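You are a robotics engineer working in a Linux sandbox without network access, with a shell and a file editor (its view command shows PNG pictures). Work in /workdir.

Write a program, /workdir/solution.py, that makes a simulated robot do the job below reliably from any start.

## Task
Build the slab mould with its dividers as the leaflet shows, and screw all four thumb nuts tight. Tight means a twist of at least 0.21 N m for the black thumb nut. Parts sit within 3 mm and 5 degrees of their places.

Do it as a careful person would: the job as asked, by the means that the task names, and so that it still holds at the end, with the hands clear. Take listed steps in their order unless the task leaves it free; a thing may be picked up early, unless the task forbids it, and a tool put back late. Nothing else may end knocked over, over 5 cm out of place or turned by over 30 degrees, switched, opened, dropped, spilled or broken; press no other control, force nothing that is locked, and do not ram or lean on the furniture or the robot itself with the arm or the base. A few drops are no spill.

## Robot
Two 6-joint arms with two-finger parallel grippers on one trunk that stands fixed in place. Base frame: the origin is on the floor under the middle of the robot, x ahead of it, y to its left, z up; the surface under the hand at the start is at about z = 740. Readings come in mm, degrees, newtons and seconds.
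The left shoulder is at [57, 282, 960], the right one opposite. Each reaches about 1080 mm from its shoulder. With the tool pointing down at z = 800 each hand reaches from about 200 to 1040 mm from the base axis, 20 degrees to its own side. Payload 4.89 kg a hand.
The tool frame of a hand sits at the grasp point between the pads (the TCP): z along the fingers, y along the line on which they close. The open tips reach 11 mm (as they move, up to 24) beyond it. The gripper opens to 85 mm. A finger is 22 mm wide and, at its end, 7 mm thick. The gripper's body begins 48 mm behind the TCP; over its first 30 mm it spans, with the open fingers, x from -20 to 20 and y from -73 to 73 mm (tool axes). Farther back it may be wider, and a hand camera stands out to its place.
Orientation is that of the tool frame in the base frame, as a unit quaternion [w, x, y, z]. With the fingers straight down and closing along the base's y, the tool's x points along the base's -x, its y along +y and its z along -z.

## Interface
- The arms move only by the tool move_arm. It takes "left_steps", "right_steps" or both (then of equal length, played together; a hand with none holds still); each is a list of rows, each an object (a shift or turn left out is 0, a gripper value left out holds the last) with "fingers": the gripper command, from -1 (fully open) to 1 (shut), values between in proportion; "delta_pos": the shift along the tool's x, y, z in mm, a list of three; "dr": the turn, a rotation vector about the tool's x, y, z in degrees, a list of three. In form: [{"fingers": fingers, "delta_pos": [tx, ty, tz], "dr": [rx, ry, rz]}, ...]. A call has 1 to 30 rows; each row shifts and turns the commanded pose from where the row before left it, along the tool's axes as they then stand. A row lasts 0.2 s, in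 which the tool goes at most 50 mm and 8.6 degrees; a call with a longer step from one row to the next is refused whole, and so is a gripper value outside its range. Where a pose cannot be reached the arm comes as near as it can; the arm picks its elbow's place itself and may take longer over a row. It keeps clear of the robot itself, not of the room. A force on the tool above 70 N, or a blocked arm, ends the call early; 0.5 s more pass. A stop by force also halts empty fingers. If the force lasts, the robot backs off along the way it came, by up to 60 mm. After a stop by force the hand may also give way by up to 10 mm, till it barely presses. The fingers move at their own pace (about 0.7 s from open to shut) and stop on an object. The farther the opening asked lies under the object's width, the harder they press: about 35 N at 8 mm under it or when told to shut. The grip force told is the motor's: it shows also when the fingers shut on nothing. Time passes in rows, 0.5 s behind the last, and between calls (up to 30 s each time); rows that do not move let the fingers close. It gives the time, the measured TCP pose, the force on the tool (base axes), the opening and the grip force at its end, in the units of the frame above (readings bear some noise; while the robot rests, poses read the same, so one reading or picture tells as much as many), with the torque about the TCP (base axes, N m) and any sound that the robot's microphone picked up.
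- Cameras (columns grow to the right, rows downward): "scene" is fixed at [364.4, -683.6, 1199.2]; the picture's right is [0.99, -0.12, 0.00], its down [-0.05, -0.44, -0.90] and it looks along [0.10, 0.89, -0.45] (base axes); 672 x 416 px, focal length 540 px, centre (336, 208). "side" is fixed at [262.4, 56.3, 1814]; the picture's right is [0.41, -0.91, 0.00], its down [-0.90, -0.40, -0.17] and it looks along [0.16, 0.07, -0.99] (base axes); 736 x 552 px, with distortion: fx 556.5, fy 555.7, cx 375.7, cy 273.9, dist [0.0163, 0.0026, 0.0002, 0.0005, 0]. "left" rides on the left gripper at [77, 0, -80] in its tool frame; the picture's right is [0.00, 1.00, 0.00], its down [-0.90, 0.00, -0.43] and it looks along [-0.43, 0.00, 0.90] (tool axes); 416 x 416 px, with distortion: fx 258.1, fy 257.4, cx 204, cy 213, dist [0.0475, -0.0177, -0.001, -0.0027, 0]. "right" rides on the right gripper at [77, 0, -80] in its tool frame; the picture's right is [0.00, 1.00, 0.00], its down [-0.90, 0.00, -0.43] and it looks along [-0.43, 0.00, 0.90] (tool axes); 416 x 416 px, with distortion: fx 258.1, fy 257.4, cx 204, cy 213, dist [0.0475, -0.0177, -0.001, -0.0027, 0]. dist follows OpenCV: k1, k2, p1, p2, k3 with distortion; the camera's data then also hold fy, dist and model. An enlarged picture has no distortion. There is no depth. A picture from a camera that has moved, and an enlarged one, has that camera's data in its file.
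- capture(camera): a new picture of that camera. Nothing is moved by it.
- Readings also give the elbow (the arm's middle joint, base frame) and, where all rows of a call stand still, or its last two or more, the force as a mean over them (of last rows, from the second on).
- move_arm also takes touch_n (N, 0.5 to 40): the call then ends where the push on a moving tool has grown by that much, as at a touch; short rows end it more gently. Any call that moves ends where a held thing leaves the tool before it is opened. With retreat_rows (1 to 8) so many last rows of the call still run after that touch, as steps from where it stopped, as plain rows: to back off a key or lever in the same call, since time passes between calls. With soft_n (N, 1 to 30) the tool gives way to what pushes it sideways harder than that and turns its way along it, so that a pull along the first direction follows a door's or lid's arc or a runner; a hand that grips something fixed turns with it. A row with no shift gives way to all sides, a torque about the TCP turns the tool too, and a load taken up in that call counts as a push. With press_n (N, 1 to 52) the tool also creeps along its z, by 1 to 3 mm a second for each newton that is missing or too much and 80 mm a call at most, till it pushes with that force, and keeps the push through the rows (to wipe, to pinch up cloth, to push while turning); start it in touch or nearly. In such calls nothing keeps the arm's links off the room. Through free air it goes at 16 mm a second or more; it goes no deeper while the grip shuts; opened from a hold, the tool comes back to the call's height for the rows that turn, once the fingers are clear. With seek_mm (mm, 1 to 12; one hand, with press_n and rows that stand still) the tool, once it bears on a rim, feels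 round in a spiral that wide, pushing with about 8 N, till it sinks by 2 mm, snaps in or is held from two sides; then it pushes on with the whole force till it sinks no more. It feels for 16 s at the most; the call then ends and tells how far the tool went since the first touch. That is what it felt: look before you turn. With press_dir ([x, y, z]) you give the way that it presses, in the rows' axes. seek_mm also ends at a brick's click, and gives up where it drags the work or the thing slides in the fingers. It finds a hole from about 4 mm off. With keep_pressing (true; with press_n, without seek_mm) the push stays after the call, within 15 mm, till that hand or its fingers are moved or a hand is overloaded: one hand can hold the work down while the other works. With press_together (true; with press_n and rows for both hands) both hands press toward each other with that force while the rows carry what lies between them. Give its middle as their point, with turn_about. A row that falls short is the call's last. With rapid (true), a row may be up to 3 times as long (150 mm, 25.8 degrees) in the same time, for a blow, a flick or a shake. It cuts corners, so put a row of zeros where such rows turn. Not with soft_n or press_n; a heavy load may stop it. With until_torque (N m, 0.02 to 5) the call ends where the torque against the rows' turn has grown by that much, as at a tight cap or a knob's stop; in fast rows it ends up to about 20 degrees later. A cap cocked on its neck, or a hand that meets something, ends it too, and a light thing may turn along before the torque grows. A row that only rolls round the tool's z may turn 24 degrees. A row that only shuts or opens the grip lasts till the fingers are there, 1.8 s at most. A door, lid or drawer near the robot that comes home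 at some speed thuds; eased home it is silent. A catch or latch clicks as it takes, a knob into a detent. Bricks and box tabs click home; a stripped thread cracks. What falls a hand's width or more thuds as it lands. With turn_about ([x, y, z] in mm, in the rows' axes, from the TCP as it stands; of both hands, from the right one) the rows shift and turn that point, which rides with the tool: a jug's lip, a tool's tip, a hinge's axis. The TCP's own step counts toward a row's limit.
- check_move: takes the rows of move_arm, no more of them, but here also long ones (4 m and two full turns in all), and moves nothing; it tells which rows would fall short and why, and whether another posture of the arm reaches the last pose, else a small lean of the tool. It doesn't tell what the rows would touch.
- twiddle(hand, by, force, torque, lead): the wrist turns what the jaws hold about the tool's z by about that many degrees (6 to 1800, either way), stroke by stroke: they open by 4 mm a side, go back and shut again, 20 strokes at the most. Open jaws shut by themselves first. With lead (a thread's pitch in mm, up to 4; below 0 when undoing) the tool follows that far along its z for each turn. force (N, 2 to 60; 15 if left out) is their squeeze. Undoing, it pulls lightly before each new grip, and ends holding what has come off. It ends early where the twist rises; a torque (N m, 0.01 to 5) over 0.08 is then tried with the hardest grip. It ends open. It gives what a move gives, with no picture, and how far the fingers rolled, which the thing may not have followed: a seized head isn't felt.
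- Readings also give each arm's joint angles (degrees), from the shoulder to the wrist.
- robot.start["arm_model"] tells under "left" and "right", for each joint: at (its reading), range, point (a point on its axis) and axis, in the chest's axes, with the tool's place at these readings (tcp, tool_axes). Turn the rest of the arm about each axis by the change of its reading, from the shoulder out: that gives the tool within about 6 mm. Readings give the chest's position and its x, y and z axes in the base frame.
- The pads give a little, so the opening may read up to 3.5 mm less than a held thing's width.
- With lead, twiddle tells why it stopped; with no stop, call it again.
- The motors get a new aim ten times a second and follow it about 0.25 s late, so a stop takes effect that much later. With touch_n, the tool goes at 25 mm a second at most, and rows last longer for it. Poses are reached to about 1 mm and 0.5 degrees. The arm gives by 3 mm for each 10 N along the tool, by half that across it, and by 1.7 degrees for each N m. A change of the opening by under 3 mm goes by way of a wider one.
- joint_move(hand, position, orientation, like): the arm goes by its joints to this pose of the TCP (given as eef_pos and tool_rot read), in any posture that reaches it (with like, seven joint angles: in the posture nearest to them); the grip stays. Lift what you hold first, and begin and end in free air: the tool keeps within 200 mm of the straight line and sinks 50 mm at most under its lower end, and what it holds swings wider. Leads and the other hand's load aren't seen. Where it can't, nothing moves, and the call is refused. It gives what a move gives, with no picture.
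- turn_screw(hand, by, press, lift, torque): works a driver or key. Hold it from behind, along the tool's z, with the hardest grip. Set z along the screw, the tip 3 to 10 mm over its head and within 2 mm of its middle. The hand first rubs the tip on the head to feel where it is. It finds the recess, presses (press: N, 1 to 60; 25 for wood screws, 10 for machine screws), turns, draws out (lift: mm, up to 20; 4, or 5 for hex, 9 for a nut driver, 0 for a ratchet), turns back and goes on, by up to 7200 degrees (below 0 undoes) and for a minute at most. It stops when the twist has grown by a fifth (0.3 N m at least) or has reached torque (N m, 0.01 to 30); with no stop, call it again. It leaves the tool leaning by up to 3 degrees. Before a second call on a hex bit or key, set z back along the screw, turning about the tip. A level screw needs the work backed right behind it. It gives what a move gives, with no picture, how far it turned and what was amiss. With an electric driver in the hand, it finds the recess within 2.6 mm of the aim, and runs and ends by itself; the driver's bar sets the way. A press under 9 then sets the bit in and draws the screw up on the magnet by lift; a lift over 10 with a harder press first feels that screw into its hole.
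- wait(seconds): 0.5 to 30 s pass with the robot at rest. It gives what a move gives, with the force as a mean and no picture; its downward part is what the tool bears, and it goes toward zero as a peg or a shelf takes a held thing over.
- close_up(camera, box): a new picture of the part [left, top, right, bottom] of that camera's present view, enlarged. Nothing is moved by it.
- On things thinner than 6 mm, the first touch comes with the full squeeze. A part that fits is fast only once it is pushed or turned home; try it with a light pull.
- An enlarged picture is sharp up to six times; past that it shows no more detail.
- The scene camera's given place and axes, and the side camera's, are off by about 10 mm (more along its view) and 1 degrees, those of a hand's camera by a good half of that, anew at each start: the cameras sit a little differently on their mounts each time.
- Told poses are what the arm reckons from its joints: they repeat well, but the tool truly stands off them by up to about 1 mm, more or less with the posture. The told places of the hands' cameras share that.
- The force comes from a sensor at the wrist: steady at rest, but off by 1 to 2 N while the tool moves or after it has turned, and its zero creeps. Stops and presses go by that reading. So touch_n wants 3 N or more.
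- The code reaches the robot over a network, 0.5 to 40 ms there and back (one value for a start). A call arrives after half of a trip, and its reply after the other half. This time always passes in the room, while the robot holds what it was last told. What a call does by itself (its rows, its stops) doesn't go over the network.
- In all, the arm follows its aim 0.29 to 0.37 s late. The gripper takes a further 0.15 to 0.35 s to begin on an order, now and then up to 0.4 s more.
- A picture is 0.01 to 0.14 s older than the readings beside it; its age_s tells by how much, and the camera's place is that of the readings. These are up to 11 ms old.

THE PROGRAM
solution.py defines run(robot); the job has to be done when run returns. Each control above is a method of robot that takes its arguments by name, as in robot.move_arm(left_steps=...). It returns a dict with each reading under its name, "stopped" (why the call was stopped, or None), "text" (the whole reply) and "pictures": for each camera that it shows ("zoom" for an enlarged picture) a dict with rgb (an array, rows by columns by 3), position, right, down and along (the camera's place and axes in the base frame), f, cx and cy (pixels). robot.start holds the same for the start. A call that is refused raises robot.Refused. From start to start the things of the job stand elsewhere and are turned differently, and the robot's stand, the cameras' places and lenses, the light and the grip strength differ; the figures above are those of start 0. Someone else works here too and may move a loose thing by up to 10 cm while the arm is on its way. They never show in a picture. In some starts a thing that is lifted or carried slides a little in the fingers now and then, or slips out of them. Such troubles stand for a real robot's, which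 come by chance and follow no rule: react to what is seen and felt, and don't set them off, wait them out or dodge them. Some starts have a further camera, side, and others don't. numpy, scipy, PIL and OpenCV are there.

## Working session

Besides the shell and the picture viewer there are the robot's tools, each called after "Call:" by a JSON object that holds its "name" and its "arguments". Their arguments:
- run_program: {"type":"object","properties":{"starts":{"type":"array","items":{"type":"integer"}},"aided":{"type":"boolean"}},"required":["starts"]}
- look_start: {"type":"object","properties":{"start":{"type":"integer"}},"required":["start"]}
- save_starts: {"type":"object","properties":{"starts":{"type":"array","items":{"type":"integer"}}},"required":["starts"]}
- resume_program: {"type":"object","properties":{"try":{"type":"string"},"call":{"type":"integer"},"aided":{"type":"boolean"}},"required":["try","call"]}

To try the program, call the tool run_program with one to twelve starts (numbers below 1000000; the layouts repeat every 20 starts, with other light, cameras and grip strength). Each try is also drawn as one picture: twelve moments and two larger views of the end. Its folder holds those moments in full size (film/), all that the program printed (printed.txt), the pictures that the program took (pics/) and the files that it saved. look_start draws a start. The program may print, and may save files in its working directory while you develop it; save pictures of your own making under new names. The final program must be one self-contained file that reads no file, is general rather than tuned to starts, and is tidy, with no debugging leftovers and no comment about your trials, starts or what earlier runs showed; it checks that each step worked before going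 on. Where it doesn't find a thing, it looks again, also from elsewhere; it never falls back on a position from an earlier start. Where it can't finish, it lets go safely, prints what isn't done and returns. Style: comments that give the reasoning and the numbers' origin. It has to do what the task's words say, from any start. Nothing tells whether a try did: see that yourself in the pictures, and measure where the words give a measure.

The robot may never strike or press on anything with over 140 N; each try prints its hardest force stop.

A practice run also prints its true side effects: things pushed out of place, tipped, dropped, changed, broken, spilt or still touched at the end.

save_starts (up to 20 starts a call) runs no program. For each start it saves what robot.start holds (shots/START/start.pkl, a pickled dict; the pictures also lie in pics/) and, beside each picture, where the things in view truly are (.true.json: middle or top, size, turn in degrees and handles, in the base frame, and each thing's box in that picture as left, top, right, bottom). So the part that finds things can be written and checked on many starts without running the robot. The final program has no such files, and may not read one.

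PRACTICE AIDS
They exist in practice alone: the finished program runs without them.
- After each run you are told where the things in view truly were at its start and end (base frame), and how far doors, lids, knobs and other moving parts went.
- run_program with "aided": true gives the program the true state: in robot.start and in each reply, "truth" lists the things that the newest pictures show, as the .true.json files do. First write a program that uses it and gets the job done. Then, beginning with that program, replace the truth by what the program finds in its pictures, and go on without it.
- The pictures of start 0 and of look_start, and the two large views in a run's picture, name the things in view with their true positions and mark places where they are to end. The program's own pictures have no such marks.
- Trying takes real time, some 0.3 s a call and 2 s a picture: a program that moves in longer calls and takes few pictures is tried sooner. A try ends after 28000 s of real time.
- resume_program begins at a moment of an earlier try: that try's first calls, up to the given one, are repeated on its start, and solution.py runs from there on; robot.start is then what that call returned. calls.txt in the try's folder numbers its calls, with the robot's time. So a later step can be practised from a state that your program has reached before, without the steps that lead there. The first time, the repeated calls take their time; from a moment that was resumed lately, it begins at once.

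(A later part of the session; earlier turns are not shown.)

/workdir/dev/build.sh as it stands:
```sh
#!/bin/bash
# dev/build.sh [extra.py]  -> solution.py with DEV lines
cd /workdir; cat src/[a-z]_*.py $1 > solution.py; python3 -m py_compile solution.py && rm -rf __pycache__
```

```bash
cd /workdir && sed -n 1,330p src/f_job.py
```

```text
# ---------------------------------------------------------------------------- the job

def show(frame):  #DEV
    return "[%.2f %.2f %.2f | %.2f %.2f %.2f]" % (*frame[:3, 3], *angles(frame))  #DEV


def note(*words):  #DEV
    print(*words, flush=True)  #DEV


MAP_LOW, MAP_HIGH = (170.0, -680.0), (930.0, 840.0)     # the table as far as the arms reach
REACH = 870.0               # Hand.stretch up to which the arm still has room to move
# The leaflet's easel stands behind the base and leans back by 0.4 mm for each mm of height. At
# the height of a carried part, 130 mm, that leaves this much room behind the mould's middle.
EASEL_ROOM = 150.0
# The table ends some 665 mm left of the mould, a wall stands 120 mm beyond, and the left
# wrist stands out by 210 mm. That leaves this much room for the left hand.
LEFT_ROOM = 570.0
TIGHT = 0.3                 # N m: the 0.21 asked for, and twice the torque reading's scatter
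STROKE = 170.0              # twiddle turns the hand clockwise by up to this much from where it starts


class Seat:
    """A place on the mould: the part's pose there, in the mould's frame, and what guides it in.

    A guide is (pose of a part that is there already, its kind, a point in that part's frame):
    the middle of a groove or slot. A stud is (pose of its tip, None, its middle).
    """

    def __init__(self, name, kind, place, guides=(), ledges=()):
        self.name, self.kind, self.place, self.guides = name, kind, place, guides
        # How far over its seat the part may catch on something, from the highest down.
        self.ledges = [z - (place[2, 3] - kind.height) for z in ledges]

    def poses(self):
        """A part without grooves fits either way round."""
        return [self.place] if self.kind.grooved else [self.place, self.place @ pose(yaw=180)]


def leaflet():
    """The seats, in one list for each step of the leaflet."""
    def stud(x, y):
        return pose(x * STUD_X, y * STUD_Y, STUD_TOP), None, np.zeros(3)

    def guide(seat, point):
        local = apply(inv(seat.place), [*point, seat.place[2, 3]])
        return seat.place, seat.kind, local

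    long_walls = [Seat(f"{name} long wall", LONG_WALL, pose(0, y * STUD_Y, WALL_TOP, 90 + 90 * y),
                       [stud(-1, y), stud(1, y)], [STUD_TOP, STUD_SHOULDER]) for y, name in ((-1, "far"), (1, "near"))]
    short_walls = [Seat(f"{name} short wall", SHORT_WALL, pose(x * SHORT_WALL_X, 0, WALL_TOP, 90 * x),
                        [guide(wall, (x * SHORT_WALL_X, y * (STUD_Y - 7.5))) for wall, y in zip(long_walls, (-1, 1))],
                        [WALL_TOP]) for x, name in ((-1, "right"), (1, "left"))]
    long_dividers = [Seat(f"{name} long divider", LONG_DIVIDER, pose(0, y * LONG_DIVIDER_Y, DIVIDER_TOP),
                          [guide(wall, (x * (SHORT_WALL_X - 5.5), y * LONG_DIVIDER_Y))
                           for wall, x in zip(short_walls, (-1, 1))],
                          [WALL_TOP]) for y, name in ((-1, "far"), (1, "near"))]
    # Chamfers guide the short dividers on all sides, so the studs place them well enough.
    near_studs = [stud(-1, 1), stud(1, 1)]
    short_dividers = [Seat(f"short divider {k + 1}", SHORT_DIVIDER, pose(x, 0, DIVIDER_TOP, 90),
                           near_studs, [DIVIDER_TOP, WALL_TOP, DIVIDER_TOP / 2])
                      for k, x in enumerate(SHORT_DIVIDER_X)]
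    batten_top = WALL_TOP + BATTEN.height
    battens = [Seat(f"{name} batten", BATTEN, pose(x * STUD_X, 0, batten_top, 90),
                    near_studs, [STUD_TOP, STUD_SHOULDER]) for x, name in ((-1, "right"), (1, "left"))]
    # The nuts go on from left to right, so that each arm can take those on its own side.
    nuts = [[Seat(f"{depth} {side} thumb nut", NUT, pose(x * STUD_X, y * STUD_Y, batten_top + NUT.height),
                  [stud(x, y)], [STUD_TOP])]
            for x, side in ((1, "left"), (-1, "right")) for y, depth in ((-1, "far"), (1, "near"))]
    return [long_walls, short_walls, long_dividers, short_dividers, battens, *nuts]


class Held:
    """A part in a hand, or about to be: its pose in the hand's frame."""

    def __init__(self, hand, kind, place, gripped=False):
        self.hand, self.kind, self.origin = hand, kind, place
        self.in_hand = inv(hand.pose) @ place
        self.free = SHIFT if gripped or kind is NUT else LEVEL
        if gripped:     # the flat pads centre the part and set it square
            yaw, pitch, _ = angles(self.in_hand)
            self.in_hand = pose(self.in_hand[0, 3], 0, self.in_hand[2, 3], 180 * round(yaw / 180), pitch)
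        # The camera sees the part from beside the fingers to a little behind itself. Of the
        # edges across the part, only those below the camera are taken.
        x = apply(self.in_hand, kind.outline[:, :3])[:, 0] - hand.lens[0]
        limit = np.where(np.abs(kind.outline[:, 4]) > 0.99, -hand.lens[0] - 16, 20)
        seen = (x > -22) & (x < limit)
        if kind.width < 10:
            # A sheet's side, seen at a glancing angle, can pass for its top: that edge is left out.
            seen &= kind.outline[:, 4] * apply(inv(self.in_hand), hand.lens)[1] < kind.width / 2 + 0.3
        self.outline = kind.outline if kind is NUT else kind.outline[seen]
        self.far = kind.outline[(x > 20) & (x < 62) & (np.abs(kind.outline[:, 3]) > 0.99)]  #DEV

    def sight(self, search):
        """The fit of the part's outline in a new picture, and its pose in the hand by that."""
        view = self.hand.zoom(apply(self.hand.pose @ self.in_hand, self.outline[:, :3]), 8)
        hand = view.told @ inv(CAMERA_ON_HAND)      # a picture tells its pose with more digits
        fit = Fit([view], hand @ self.in_hand, self.outline, self.kind, self.free, search)
        far = ""  #DEV
        if len(self.far):  #DEV
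            far = "far %.2f" % (inv(fit.pose) @ Fit([view], fit.pose, self.far, self.kind, (0,), reach=2.5).pose)[0, 3]  #DEV
        note("  sight", show(inv(self.in_hand) @ inv(hand) @ fit.pose), f"{fit.along:.2f} {fit.across:.2f} g {getattr(fit, 'growth', 0):.2f}", far, "gap", self.hand.gap)  #DEV
        return fit, inv(hand) @ fit.pose

    def measure(self):
        fit, in_hand = self.sight(3)
        if fit.sure():
            self.in_hand[int(self.kind is NUT):2, 3] = in_hand[int(self.kind is NUT):2, 3]
        return fit.sure()

    def feet(self):
        return apply(self.in_hand, [(x * self.kind.length / 2, 0, -self.kind.height) for x in (-1, 1)])

    def loaded_end(self, force, torque):
        """Which end bears a push from below: 1 or -1 along the hand's x, 0 for both."""
        lever = -1000 * torque[1] / max(force[2], 1.0) - self.in_hand[0, 3]
        return int(np.sign(lever)) if abs(lever) > self.kind.length / 4 else 0

    def search(self, aim, force, end):
        """Poses of the hand that move a caught end round in rings, while the other end stays.

        A ring begins where a chamfer would push the part: along the sideways force.
        """
        middle = pose(self.in_hand[0, 3])
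        first = math.atan2(force[1], force[0])
        for radius in (1.0, 1.8, 2.6):
            for turn in first + np.linspace(0, 2 * math.pi, 8, endpoint=False):
                x, y = radius * math.cos(turn), radius * math.sin(turn)
                swing = math.degrees(end * y / self.kind.length)
                yield aim @ middle @ pose(x, y / 2 if end else y, 0, swing) @ inv(middle)


class Job:
    def __init__(self, robot):
        self.robot = robot
        self.left, self.right = Hand(robot, "left"), Hand(robot, "right")
        self.active = None
        self.mould = None
        self.home = None        # the mould's middle where it was first seen
        self.overview = []
        self.guesses = {}
        self.steps = leaflet()
        self.done = []
        self.failures = 0       # since the last part went in

    @property
    def table(self):
        return self.mould[2, 3] - LINER_OVER_TABLE

    @property
    def clear(self):
        """The height of the TCP at which open fingers pass over all parts, nuts on the studs too."""
        return self.table + 145

    # ------------------------------------------------------------------------ looking round

    def park(self, hand):
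        y = min(520.0, (0.0 if self.home is None else self.home[1]) + LEFT_ROOM - 140) if hand is self.left else -520.0
        hand.travel(pose(420, y, 1040, yaw_of(hand.aim) if hand.held else 0), over=max(hand.aim[2, 3], 950))

    def use(self, hand):
        """Clears the other arm out of the way; calibrates this hand's camera at its first use."""
        if self.active is not hand:
            self.park(self.left if hand is self.right else self.right)
            self.active = hand
        if hand.liner_height is None:
            self.calibrate(hand)
        self.mould = at_height(self.mould, hand.liner_height)
        return hand

    def look_down(self, hand, x, y):
        """A picture from 420 mm over the table; it covers some 320 by 600 mm."""
        hand.travel(hand.over((x, y, 740.0), 420, pitch=12), over=950, gap=FULL_GAP)
        return hand.look()

    def find_mould(self, hand):
        """Finds the liner from high up, looking where it was last and then all over the table."""
        spots = [(540, 90), (420, -60), (420, 300), (660, 300), (660, -60)]
        if self.mould is not None:
            spots.insert(0, (self.mould[0, 3] + 10, self.mould[1, 3]))
        z = 740.0 + LINER_OVER_TABLE if self.mould is None else self.mould[2, 3]
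        for x, y in spots:
            x = min(x, hand.axis[0] + math.sqrt(max(740 ** 2 - (y - hand.axis[1]) ** 2, 300 ** 2)))
            view = self.look_down(hand, x, y)
            guess = Plan([view], z, MAP_LOW, MAP_HIGH, 2.0).liner()
            if guess is not None:
                fit = Fit([view], guess, LINER_OUTLINE, "liner", LEVEL, search=8, reach=5)
                note("mould", fit)  #DEV
                self.mould = fit.pose if fit.sure() else guess
                self.home = self.mould[:2, 3] if self.home is None else self.home
                return
        raise Trouble("the mould base is not to be seen")

    def calibrate(self, hand):
        """Finds how the hand's camera really sits, from views of the liner at many poses.

        Heights tell the camera's lean, shifts its turn, yaws its place beside the fingers and
        pitches its place along them. The poses change little by little, so each view is foreseen well enough.
        """
        self.find_mould(hand)
        turn = yaw_of(self.mould) - 90
        corners = [(x, y, 0) for x in (-107, 107) for y in (-78, 78)]
        sightings = []
        for yaw, pitch, height, aside in ((0, 0, 400, 0), (0, 0, 220, 0), (0, -20, 240, 0), (30, 10, 260, 0),
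                                          (80, 0, 230, 0), (80, 0, 380, 0), (0, 14, 300, -120), (0, 14, 300, 120),
                                          (-80, 0, 380, 0), (-80, 0, 230, 0)):
            ahead = height * math.tan(math.radians(14 - 0.9 * pitch))
            goal = hand.over(self.mould[:3, 3], height, turn + yaw, pitch, ahead, aside)
            excess = max(0.0, hand.stretch(goal) - 820)     # a stretched arm looks from nearer itself
            goal[:2, 3] -= excess * (goal[:2, 3] - hand.axis[:2]) / np.linalg.norm(goal[:2, 3] - hand.axis[:2])
            hand.travel(goal, over=self.clear)
            rough = Fit([hand.look()], self.mould, LINER_OUTLINE, "liner", LEVEL_AND_HEIGHT, search=12, reach=7)
            views = [hand.zoom(apply(rough.pose, corner), 30) for corner in corners]
            fit = Fit(views, rough.pose, LINER_OUTLINE, "liner", range(6), reach=3)
            for view, rows, spots in fit.matches:
                sightings.append((view.told, rows, apply(inv(view.camera), spots)))
            hand.mount, self.mould, miss = solve_mount(sightings, hand.mount, self.mould)
        note("calib", show(hand.mount), show(self.mould), f"{miss:.3f}")  #DEV
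        if miss > 0.5:
            raise Trouble(f"the {hand.side} camera's views of the liner do not agree")
        hand.liner_height = self.mould[2, 3]

    def survey(self):
        """Pictures of the whole table, in two rows, each hand taking its own side."""
        self.overview, self.guesses = [], {}
        middle = self.home[1]
        for hand in sorted((self.left, self.right), key=lambda h: h is not self.active):
            self.use(hand)
            near_y, far_y = (middle + 150, middle + 400) if hand is self.left else (middle - 160, middle - 400)
            for x, y in ((650, near_y), (400, near_y), (400, far_y), (650, far_y)):
                self.overview.append(self.look_down(hand, x, y))

    def open_table(self, plan, kind):
        """Where loose parts can be: on the table, not on the mould and not on the leaflet."""
        local = np.abs(apply(inv(self.mould), plan.points))
        off_mould = (local[..., 0] > 152) | (local[..., 1] > 110)
        # The table's rim is of the long walls' wood; other parts may lie over it.
        table = plan.table(0 if kind is LONG_WALL else 24)
        return table & off_mould & (plan.points[..., 1] < self.home[1] + LEFT_ROOM + 40)

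    def guesses_for(self, kind):
        """Where the overview shows parts of a kind, in the order in which they are to be taken."""
        if kind not in self.guesses:
            plan = Plan(self.overview, self.table + kind.rest, MAP_LOW, MAP_HIGH, 2.0)
            found = plan.find(kind, self.open_table(plan, kind) & ~plan.leaflet())
            note("guesses", kind.name, [(round(s, 2), *np.round(p[:2, 3]).tolist()) for s, p in found])  #DEV
            count = sum(seat.kind is kind for seat in self.open_seats())
            places = [place for _, place in found]
            # Nuts go from left to right; other parts from the outside in, which makes room for the next.
            likely = sorted(places[:count], key=lambda p: -p[1, 3] if kind is NUT else -apart(p, self.mould))
            self.guesses[kind] = likely + places[count:count + 1]
        return self.guesses[kind]

    def find_part(self, seats):
        """A hand and the exact pose of a loose part for these seats. If need be, all the table is looked at again."""
        kind = seats[0].kind
        for again in (False, True):
            if again:
                self.survey()
            guesses = self.guesses_for(kind)
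            while guesses:
                hand = self.use(self.choose_hand(guesses[0], seats))
                place = self.inspect(hand, kind, guesses.pop(0))
                if place is not None:
                    return hand, place
        raise Trouble(f"no loose {kind.name} is to be seen")

    def inspect(self, hand, kind, guess):
        """Looks straight down on a part. Its exact pose, or None if none stands thereabouts."""
        for _ in range(3):
            yaw = wrap(yaw_of(guess), 180) if kind is not NUT else 0.0
            height = {LONG_WALL: 290, NUT: 210}.get(kind, 250)
            pitch = 18 if kind is not NUT else 0
            guess = at_height(guess, self.table + kind.rest)
            goal = hand.over(guess[:3, 3], height, yaw, pitch)
            if hand.stretch(goal) > REACH - 30:
                goal = hand.over(guess[:3, 3], height, yaw, 0, ahead=0.35 * height)
            goal[1, 3] = min(goal[1, 3], self.home[1] + LEFT_ROOM - 50)
            hand.travel(goal, over=self.clear, gap=FULL_GAP)
            plan = Plan([hand.look()], guess[2, 3], guess[:2, 3] - 260, guess[:2, 3] + 260, 1.5)
            found = plan.find(kind, self.open_table(plan, kind))
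            found = [(score - apart(place, guess) / 150, place) for score, place in found if score > 0.35]
            if not found:
                return None
            place = max(found, key=lambda item: item[0])[1]
            note("inspect", kind.name, show(guess), "->", show(place))  #DEV
            if apart(place, guess) < 15 and (kind is NUT or abs(wrap(yaw_of(place) - yaw, 180)) < 8):
                break
            guess = place
        ends = [(x * kind.length / 2, 0, 0) for x in (-1, 0, 1)]
        views = [hand.zoom(apply(place, ends[k:k + 2]), kind.width / 2 + 8) for k in ((0, 1) if kind is not NUT else (0,))]
        if kind is NUT:
            views = [hand.zoom(place[:3, 3], 25)]
        fits = [Fit(views, place @ pose(yaw=turn), kind.outline, kind, SHIFT if kind is NUT else LEVEL_AND_HEIGHT, search=5)
                for turn in ((0, 180) if kind.grooved else (0,))]
        note("  fits", *fits)  #DEV
        best = max(fits, key=lambda fit: fit.along + fit.across)
        return at_height(best.pose, place[2, 3]) if best.sure() else None

    # ------------------------------------------------------------------------ picking up

    def choose_hand(self, guess, seats):
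        """The hand that has to stretch least for a part and the nearest of its seats."""
        def stretch(hand):
            return max(hand.stretch(guess), min(hand.stretch(self.mould @ seat.place) for seat in seats))

        if self.active is not None and stretch(self.active) < 780:
            return self.active
        return min((self.left, self.right), key=stretch)

    def room(self, grip, gap):
        """How far the gripper, at a pose and opening, stays from the mould as it stands by now."""
        points = apply(inv(self.mould) @ grip, gripper_outline(gap))
        boxes = [(np.eye(4), BASE_SIZE)] + [(seat.place, (seat.kind.length, seat.kind.width)) for seat in self.done]
        boxes += [(pose(x * STUD_X, y * STUD_Y, STUD_TOP), (8, 8)) for x in (-1, 1) for y in (-1, 1)]
        room = math.inf
        for top, size in boxes:
            local = apply(inv(top), points)
            outside = np.maximum(np.abs(local[local[:, 2] < 1.5, :2]) - np.array(size) / 2, 0)
            room = np.linalg.norm(outside, axis=1).min(initial=room)
        return room

    def choose_grip(self, hand, kind, place, seats):
        """(the hand's pose on the part, seat, the part's pose in it), with the least wrist roll; or None.

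        After a failure the next best is taken, so that the same thing is not tried over and over.
        """
        z = TIP_REACH - kind.grip_depth
        if kind is NUT:
            grips = [(0, pose(0, 0, z, yaw)) for yaw in (0, 45, -45, 90, -90)]
```

```bash
cd /workdir && sed -n 330,640p src/f_job.py
```

```text
            grips = [(0, pose(0, 0, z, yaw)) for yaw in (0, 45, -45, 90, -90)]
        else:
            grips = [(300 * rank, pose(yaw=turn) @ pose(-landmark - hand.lens[0], 0, z))
                     for rank, landmark in enumerate(kind.landmarks) for turn in (0, 180)]
        options = []
        for (cost, grip), (order, seat) in itertools.product(grips, enumerate(seats)):
            # A nut goes on its stud with the hand wound back by half a stroke, whatever its grip.
            upright = pose(*apply(self.mould, seat.place[:3, 3]), STROKE / 2 - yaw_of(grip))
            for target in [inv(self.mould) @ upright] if kind is NUT else seat.poses():
                ends = place @ grip, self.mould @ target @ grip
                if all(hand.can_roll_to(end) and hand.stretch(end) < REACH and self.room(end, kind.opening) > 3 for end in ends):
                    options.append((cost + 100 * order + sum(abs(yaw_of(end)) for end in ends), grip, seat, target))
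        options.sort(key=lambda option: option[0])
        skip = self.failures // 2 % max(len(options), 1)
        for _, grip, seat, target in options[skip:] + options[:skip]:
            if hand.can_go(at_height(place @ grip, self.clear), place @ grip):
                return grip, seat, target
        return None

    def draw_away(self, hand, batten):
        """Slides a batten 22 mm away from the mould, with the fingertips on its top."""
        note("== draw away")  #DEV
        away = -np.sign(apply(inv(batten), self.mould[:3, 3])[1]) * batten[:3, 1]
        hand.travel(pose(*batten[:3, 3] + (0, 0, TIP_REACH + 8), wrap(yaw_of(batten) + 90, 180)), over=self.clear, gap=40)
        if hand.feel_down(batten[2, 3] + TIP_REACH - 6, 1.5):
            pressed = raised(hand.aim, -3)      # some 6 N
            hand.follow([pressed] + hand.line(pressed, pose(*22 * away) @ pressed, speed=4))
        hand.go(raised(hand.aim, 20))

    def pick(self, hand, kind, place, grip):
        """Grips a part and lifts it to the height at which it is carried."""
        hover = kind.grip_depth + 12
        hand.travel(raised(place @ grip, hover), over=self.clear, gap=kind.opening)
        # Someone may have moved the part meanwhile, so it is looked at once more.
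        fit, _ = Held(hand, kind, place).sight(5)
        if not fit.sure() or kind is NUT and apart(fit.pose, place) > 2:
            raise Trouble(f"the {kind.name} is no longer where it was seen")
        place = place if kind is NUT else fit.pose      # a nut is now seen at a slant, less exactly
        above = raised(place @ grip, hover)
        hand.go(above)
        hand.align(above, np.array([[-30, 0, -TIP_REACH], [30, 0, -TIP_REACH]]), 0.5)
        if hand.feel_down(above[2, 3] - hover, 4, touch=6):
            raise Trouble(f"the fingers met something on their way to the {kind.name}")
        hand.open_to(0)
        held = Held(hand, kind, place, gripped=True)
        if not (kind.width - 4 < hand.gap < kind.width + 2 and held.measure()):
            hand.open_to(kind.opening)
            raise Trouble(f"the fingers missed the {kind.name}")
        note("  in hand", show(held.in_hand))  #DEV
        hand.held = held
        self.lift(held)
        return held

    def carry_height(self, held):
        """The TCP's height at which the part's foot passes 30 mm over the nuts on the studs."""
        return self.table + 130 + held.kind.height - held.in_hand[2, 3]

    def lift(self, held):
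        hand = held.hand
        if not hand.follow(hand.line(hand.aim, raised(hand.aim, 24), 6, eased=False), still=0):
            raise Trouble(f"lifting the {held.kind.name} was stopped: {hand.reply['stopped']}")
        hand.go(at_height(hand.aim, self.carry_height(held)), speed=30)
        held.measure()

    def carry(self, held, goal):
        """Takes a part to a pose of the hand. It is turned only where it cannot swing into the easel."""
        hand, over = held.hand, self.carry_height(held)
        if abs(yaw_of(goal) - yaw_of(hand.aim)) > 25:
            x, y, z = hand.aim[:3, 3]
            x = min(x, self.home[0] + EASEL_ROOM - np.abs(held.feet()[:, 0]).max())
            hand.travel(pose(x, y, z, yaw_of(hand.aim)), over)
            hand.travel(pose(x, y, z, yaw_of(goal)), over)
        hand.travel(goal, over)

    # ------------------------------------------------------------------------ fitting in

    def measure_seat(self, held, seat, target):
        """Where the part has to go, from its guides as the holding hand's camera sees them."""
        hand = held.hand
        level = self.mould @ target @ inv(held.in_hand)
        yaw = yaw_of(level)
        heading = pose(*level[:3, 3], yaw)
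        # The held part hides a strip below the camera, so the hand stands off toward the middle.
        side = 1 if apply(inv(heading), self.mould[:3, 3])[1] < 0 else -1
        aside = 0 if held.kind is NUT else side * (22 + 1.3 * held.kind.width)
        expected, seen = [], []
        for frame, kind, point in seat.guides:
            frame = self.mould @ frame
            spot = apply(frame, point)
            height = self.carry_height(held) + 85 - spot[2]
            # As nearly from above as the arm's reach and the easel allow.
            least = 0 if held.kind is NUT else np.clip(apply(inv(heading), spot)[0] + 77, 10, 0.25 * height)
            for ahead in np.arange(least, 0.6 * height, 5):
                goal = hand.over(spot, height, yaw, 0, ahead, aside)
                if hand.stretch(goal) < REACH and apply(goal, held.feet())[:, 0].max() < self.home[0] + EASEL_ROOM:
                    break
            self.carry(held, goal)
            view = hand.zoom(spot, 26)
            if kind is None:
                found = find_stud(view, frame, 6)
            else:
                fit = Fit([view], frame, near(kind.outline, point, 22), kind, SHIFT, search=5)
                note("  guide", fit)  #DEV
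                found = apply(fit.pose, point) if fit.sure(0.4) else None
            if found is None:
                return None
            note("  guide off", np.round((found - spot) @ heading[:3, :3], 2))  #DEV
            expected.append(spot)
            seen.append(found)
        expected, seen = np.array(expected), np.array(seen)
        turn = 0.0
        if np.linalg.norm(expected[-1] - expected[0]) > 100:
            (ex, ey, _), (sx, sy, _) = expected[1] - expected[0], seen[1] - seen[0]
            turn = wrap(math.degrees(math.atan2(sy, sx) - math.atan2(ey, ex)))
            note("  span", round(math.hypot(sx, sy) - math.hypot(ex, ey), 2), "turn", round(turn, 2))  #DEV
        self.mould = pose(*seen.mean(axis=0), turn) @ pose(*-expected.mean(axis=0)) @ self.mould
        return self.mould @ target

    def insert(self, held, seat, place):
        """Lowers the part into its seat by feel. True if it went all the way."""
        hand, ledges = held.hand, list(seat.ledges)
        goal = place @ inv(held.in_hand)
        aim = raised(goal, ledges[0] + 5)
        self.carry(held, aim)
        hand.tare()
        hand.align(aim, held.feet(), 0.35)
        hand.tare()
        caught_at, caught_end, search, push = math.inf, 0, None, 0.0
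        seated = min(6.0, 0.3 * ledges[-1])     # with one end on the lowest ledge, it would stop at half of that
        for _ in range(80):
            force, torque = hand.load()
            height = hand.pose[2, 3] - goal[2, 3]
            note("  down", show(inv(goal) @ hand.pose), np.round(force, 1), np.round(torque, 2))  #DEV
            # A push at one end shows in the torque as well. The readings scatter by 0.5 N, and a
            # batten tips in the fingers at 2.4 N, so a light push counts if it is read twice.
            before, push = push, max(force[2], (force[2] + 2000 * abs(torque[1]) / held.kind.length) / 2)
            caught = push > 2.2 or min(push, before) > 1.2
            if caught and height < seated:
                return True
            if max(np.linalg.norm(force[:2]), abs(torque[2]) / 0.1) > (3.0 if caught else 1.4):
                # It rubs: give way by what the arm's springiness has stored.
                aim = aim @ pose(*np.clip(0.3 * force[:2], -0.9, 0.9), 0, np.clip(1.7 * torque[2], -0.4, 0.4))
            elif caught:
                end = held.loaded_end(force, torque)
                if height < caught_at - 2.5 or end not in (0, caught_end):
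                    caught_at, caught_end, search = height, end, held.search(aim, force, end)
                    note("  search", end)  #DEV
                # It slides on the ledge under a light push, and sinks where it fits.
                z = aim[2, 3] + (push > 4.5)
                if (aim := next(search, None)) is None:
                    return False
                aim = at_height(aim, z)
            elif any(-4 < height - ledge < 6 for ledge in ledges):
                aim = raised(aim, -1 if push > 1.2 else -2)
            else:
                stop = max([ledge + 3 for ledge in ledges if ledge < height] + [-5])
                touched = hand.feel_down(goal[2, 3] + stop, 2.5, 5)
                aim, height = hand.aim, hand.pose[2, 3] - goal[2, 3]
                if stop < 0 and height < seated:
                    note("  seated", touched, show(inv(goal) @ hand.pose))  #DEV
                    return True
                if touched:
                    ledges.append(height)
            hand.follow([aim], still=3)
        return False

    def screw(self, held, seat, place):
        """Sets a nut on its stud and turns it down till it is tight."""
        hand = held.hand
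        goal = place @ inv(held.in_hand)
        start = raised(goal, seat.ledges[0] + 5)
        self.carry(held, start)
        hand.tare()
        hand.align(start, held.feet(), 0.35)
        hand.tare()
        touched = hand.feel_down(goal[2, 3] + 2, 1.0)
        height = hand.pose[2, 3] - goal[2, 3]
        note("  nut down", touched, show(inv(goal) @ hand.pose))  #DEV
        if not touched or abs(height - seat.ledges[0]) > 3:
            return False
        hand.held, turned = None, 0.0
        for _ in range(6):
            rolled, tight = hand.twiddle(1800, TIGHT)
            turned += rolled
            note("  twiddled", rolled, tight, show(inv(goal) @ hand.pose), "gap", hand.gap)  #DEV
            if tight or hand.gap < NUT.width:
                break
            # Wind back, and down by as much as the nut has sunk.
            hand.go(raised(goal, max(height - THREAD_PITCH * turned / 360, 0)))
        hand.go(raised(hand.aim, NUT.grip_depth + 10), speed=15)
        if not tight or THREAD_PITCH * turned / 360 < height - 2.5:
            raise Trouble(f"the {seat.name} did not run down its thread and come tight")
        return True

    def release(self, held):
        hand = held.hand
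        hand.open_to(held.kind.opening)
        hand.held = None
        hand.go(raised(hand.aim, held.kind.grip_depth + 10), speed=15)

    def check(self, hand, seat, target):
        kind, place = seat.kind, self.mould @ target
        hand.travel(hand.over(place[:3, 3], 260, wrap(yaw_of(hand.aim), 180), 10, ahead=20), over=self.clear, gap=FULL_GAP)
        ends = [(x * kind.length / 2, 0, 0) for x in (-1, 0, 1)]
        views = [hand.zoom(apply(place, ends[k:k + 2]), kind.width / 2 + 8) for k in (0, 1)]
        fit = Fit(views, place, kind.outline, kind, LEVEL_AND_HEIGHT, search=4)
        note("  placed", show(inv(place) @ fit.pose), f"{fit.along:.2f} {fit.across:.2f}")  #DEV

    def set_down(self, held, place):
        """Stands the held part on a place, by feel, and lets go; gives its pose there."""
        hand = held.hand
        goal = place @ inv(held.in_hand)
        self.carry(held, raised(goal, 25))
        hand.align(raised(goal, 25), held.feet(), 0.4)
        hand.feel_down(goal[2, 3] - 4, 2.0)
        standing = hand.pose @ held.in_hand
        self.release(held)
        return pose(*standing[:2, 3], place[2, 3], yaw_of(standing))

    # ------------------------------------------------------------------------ the order of work

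    def open_seats(self):
        return [seat for step in self.steps for seat in step if seat not in self.done]

    def take(self, seats):
        """Picks up a part so that it can go into one of the seats; gives it, that seat and its pose there."""
        kind = seats[0].kind
        hand, place = self.find_part(seats)
        self.guesses[kind].insert(0, place)     # where to look first if this fails
        choice = self.choose_grip(hand, kind, place, seats)
        if choice is None and kind is BATTEN:
            self.draw_away(hand, place)
            raise Trouble("the batten lay too near the mould to be gripped, and was drawn away")
        if choice is None and kind is SHORT_WALL:
            # The wrist cannot roll far enough to turn its grooves inward: it is turned in two goes, on the liner.
            note("== flip")  #DEV
            stands = [Seat("liner", kind, pose(0, 0, kind.height, yaw)) for yaw in (0, 180)]
            if choice := self.choose_grip(hand, kind, place, stands):
                place = self.set_down(self.pick(hand, kind, place, choice[0]), self.mould @ choice[2])
                choice = self.choose_grip(hand, kind, place, seats)
        if choice is None:
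            raise Trouble(f"the {hand.side} hand finds no way to take the {kind.name} to its seat")
        grip, seat, target = choice
        note("==", seat.name, hand.side, "t", hand.reply["time"], "grip", show(grip))  #DEV
        return self.pick(hand, kind, place, grip), seat, target

    def place_one(self, seats):
        held, seat, target = self.take(seats)
        hand = held.hand
        for _ in range(4):
            place = self.measure_seat(held, seat, target)
            if place is None:
                # Someone may have moved the mould. The free hand has the better view.
                self.find_mould(self.use(self.left if hand is self.right else self.right))
                self.use(hand)
                continue
            held.measure()
            if self.screw(held, seat, place) if seat.kind is NUT else self.insert(held, seat, place):
                break
            self.lift(held)
        else:
            raise Trouble(f"the {seat.name} does not go in")
        if seat.kind is not NUT:
            self.release(held)
            self.check(hand, seat, target)
        self.guesses[seat.kind].pop(0)
        self.done.append(seat)
        self.failures = 0

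    def count_failure(self, why):
        print("Trying again:", why)
        note("!! failure:", why)  #DEV
        self.failures += 1
        if self.failures > 5:
            raise GiveUp(why)

    def free_hands(self):
        """Puts back what a hand still holds, and raises it clear."""
        hand = self.active
        hand.follow([], still=2)
        if hand.held is not None and hand.gap > hand.held.kind.width - 3:
            self.lift(hand.held)
            self.set_down(hand.held, hand.held.origin)
        hand.held = None
        if self.mould is not None and hand.aim[2, 3] < self.clear:
            hand.go(at_height(hand.aim, self.clear), speed=20)

    def work(self):
        for step in self.steps:
            while seats := [seat for seat in step if seat not in self.done]:
                try:
                    if not self.overview:
                        self.use(self.left)
                        self.survey()
                    self.place_one(seats)
                except Trouble as trouble:
                    self.count_failure(trouble)
                    self.free_hands()
        self.park(self.active)


class GiveUp(Exception):
    pass


def run(robot):
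    try:
        Job(robot).work()
    except Trouble as trouble:
        print("Not done:", trouble)
```

```bash
cd /workdir && echo '{}' > dev/cfg.json && dev/build.sh dev/harness.py && nproc && free -g
```

```text
2
               total        used        free      shared  buff/cache   available
Mem:               3           0           3           0           0           3
Swap:              0           0           0
```

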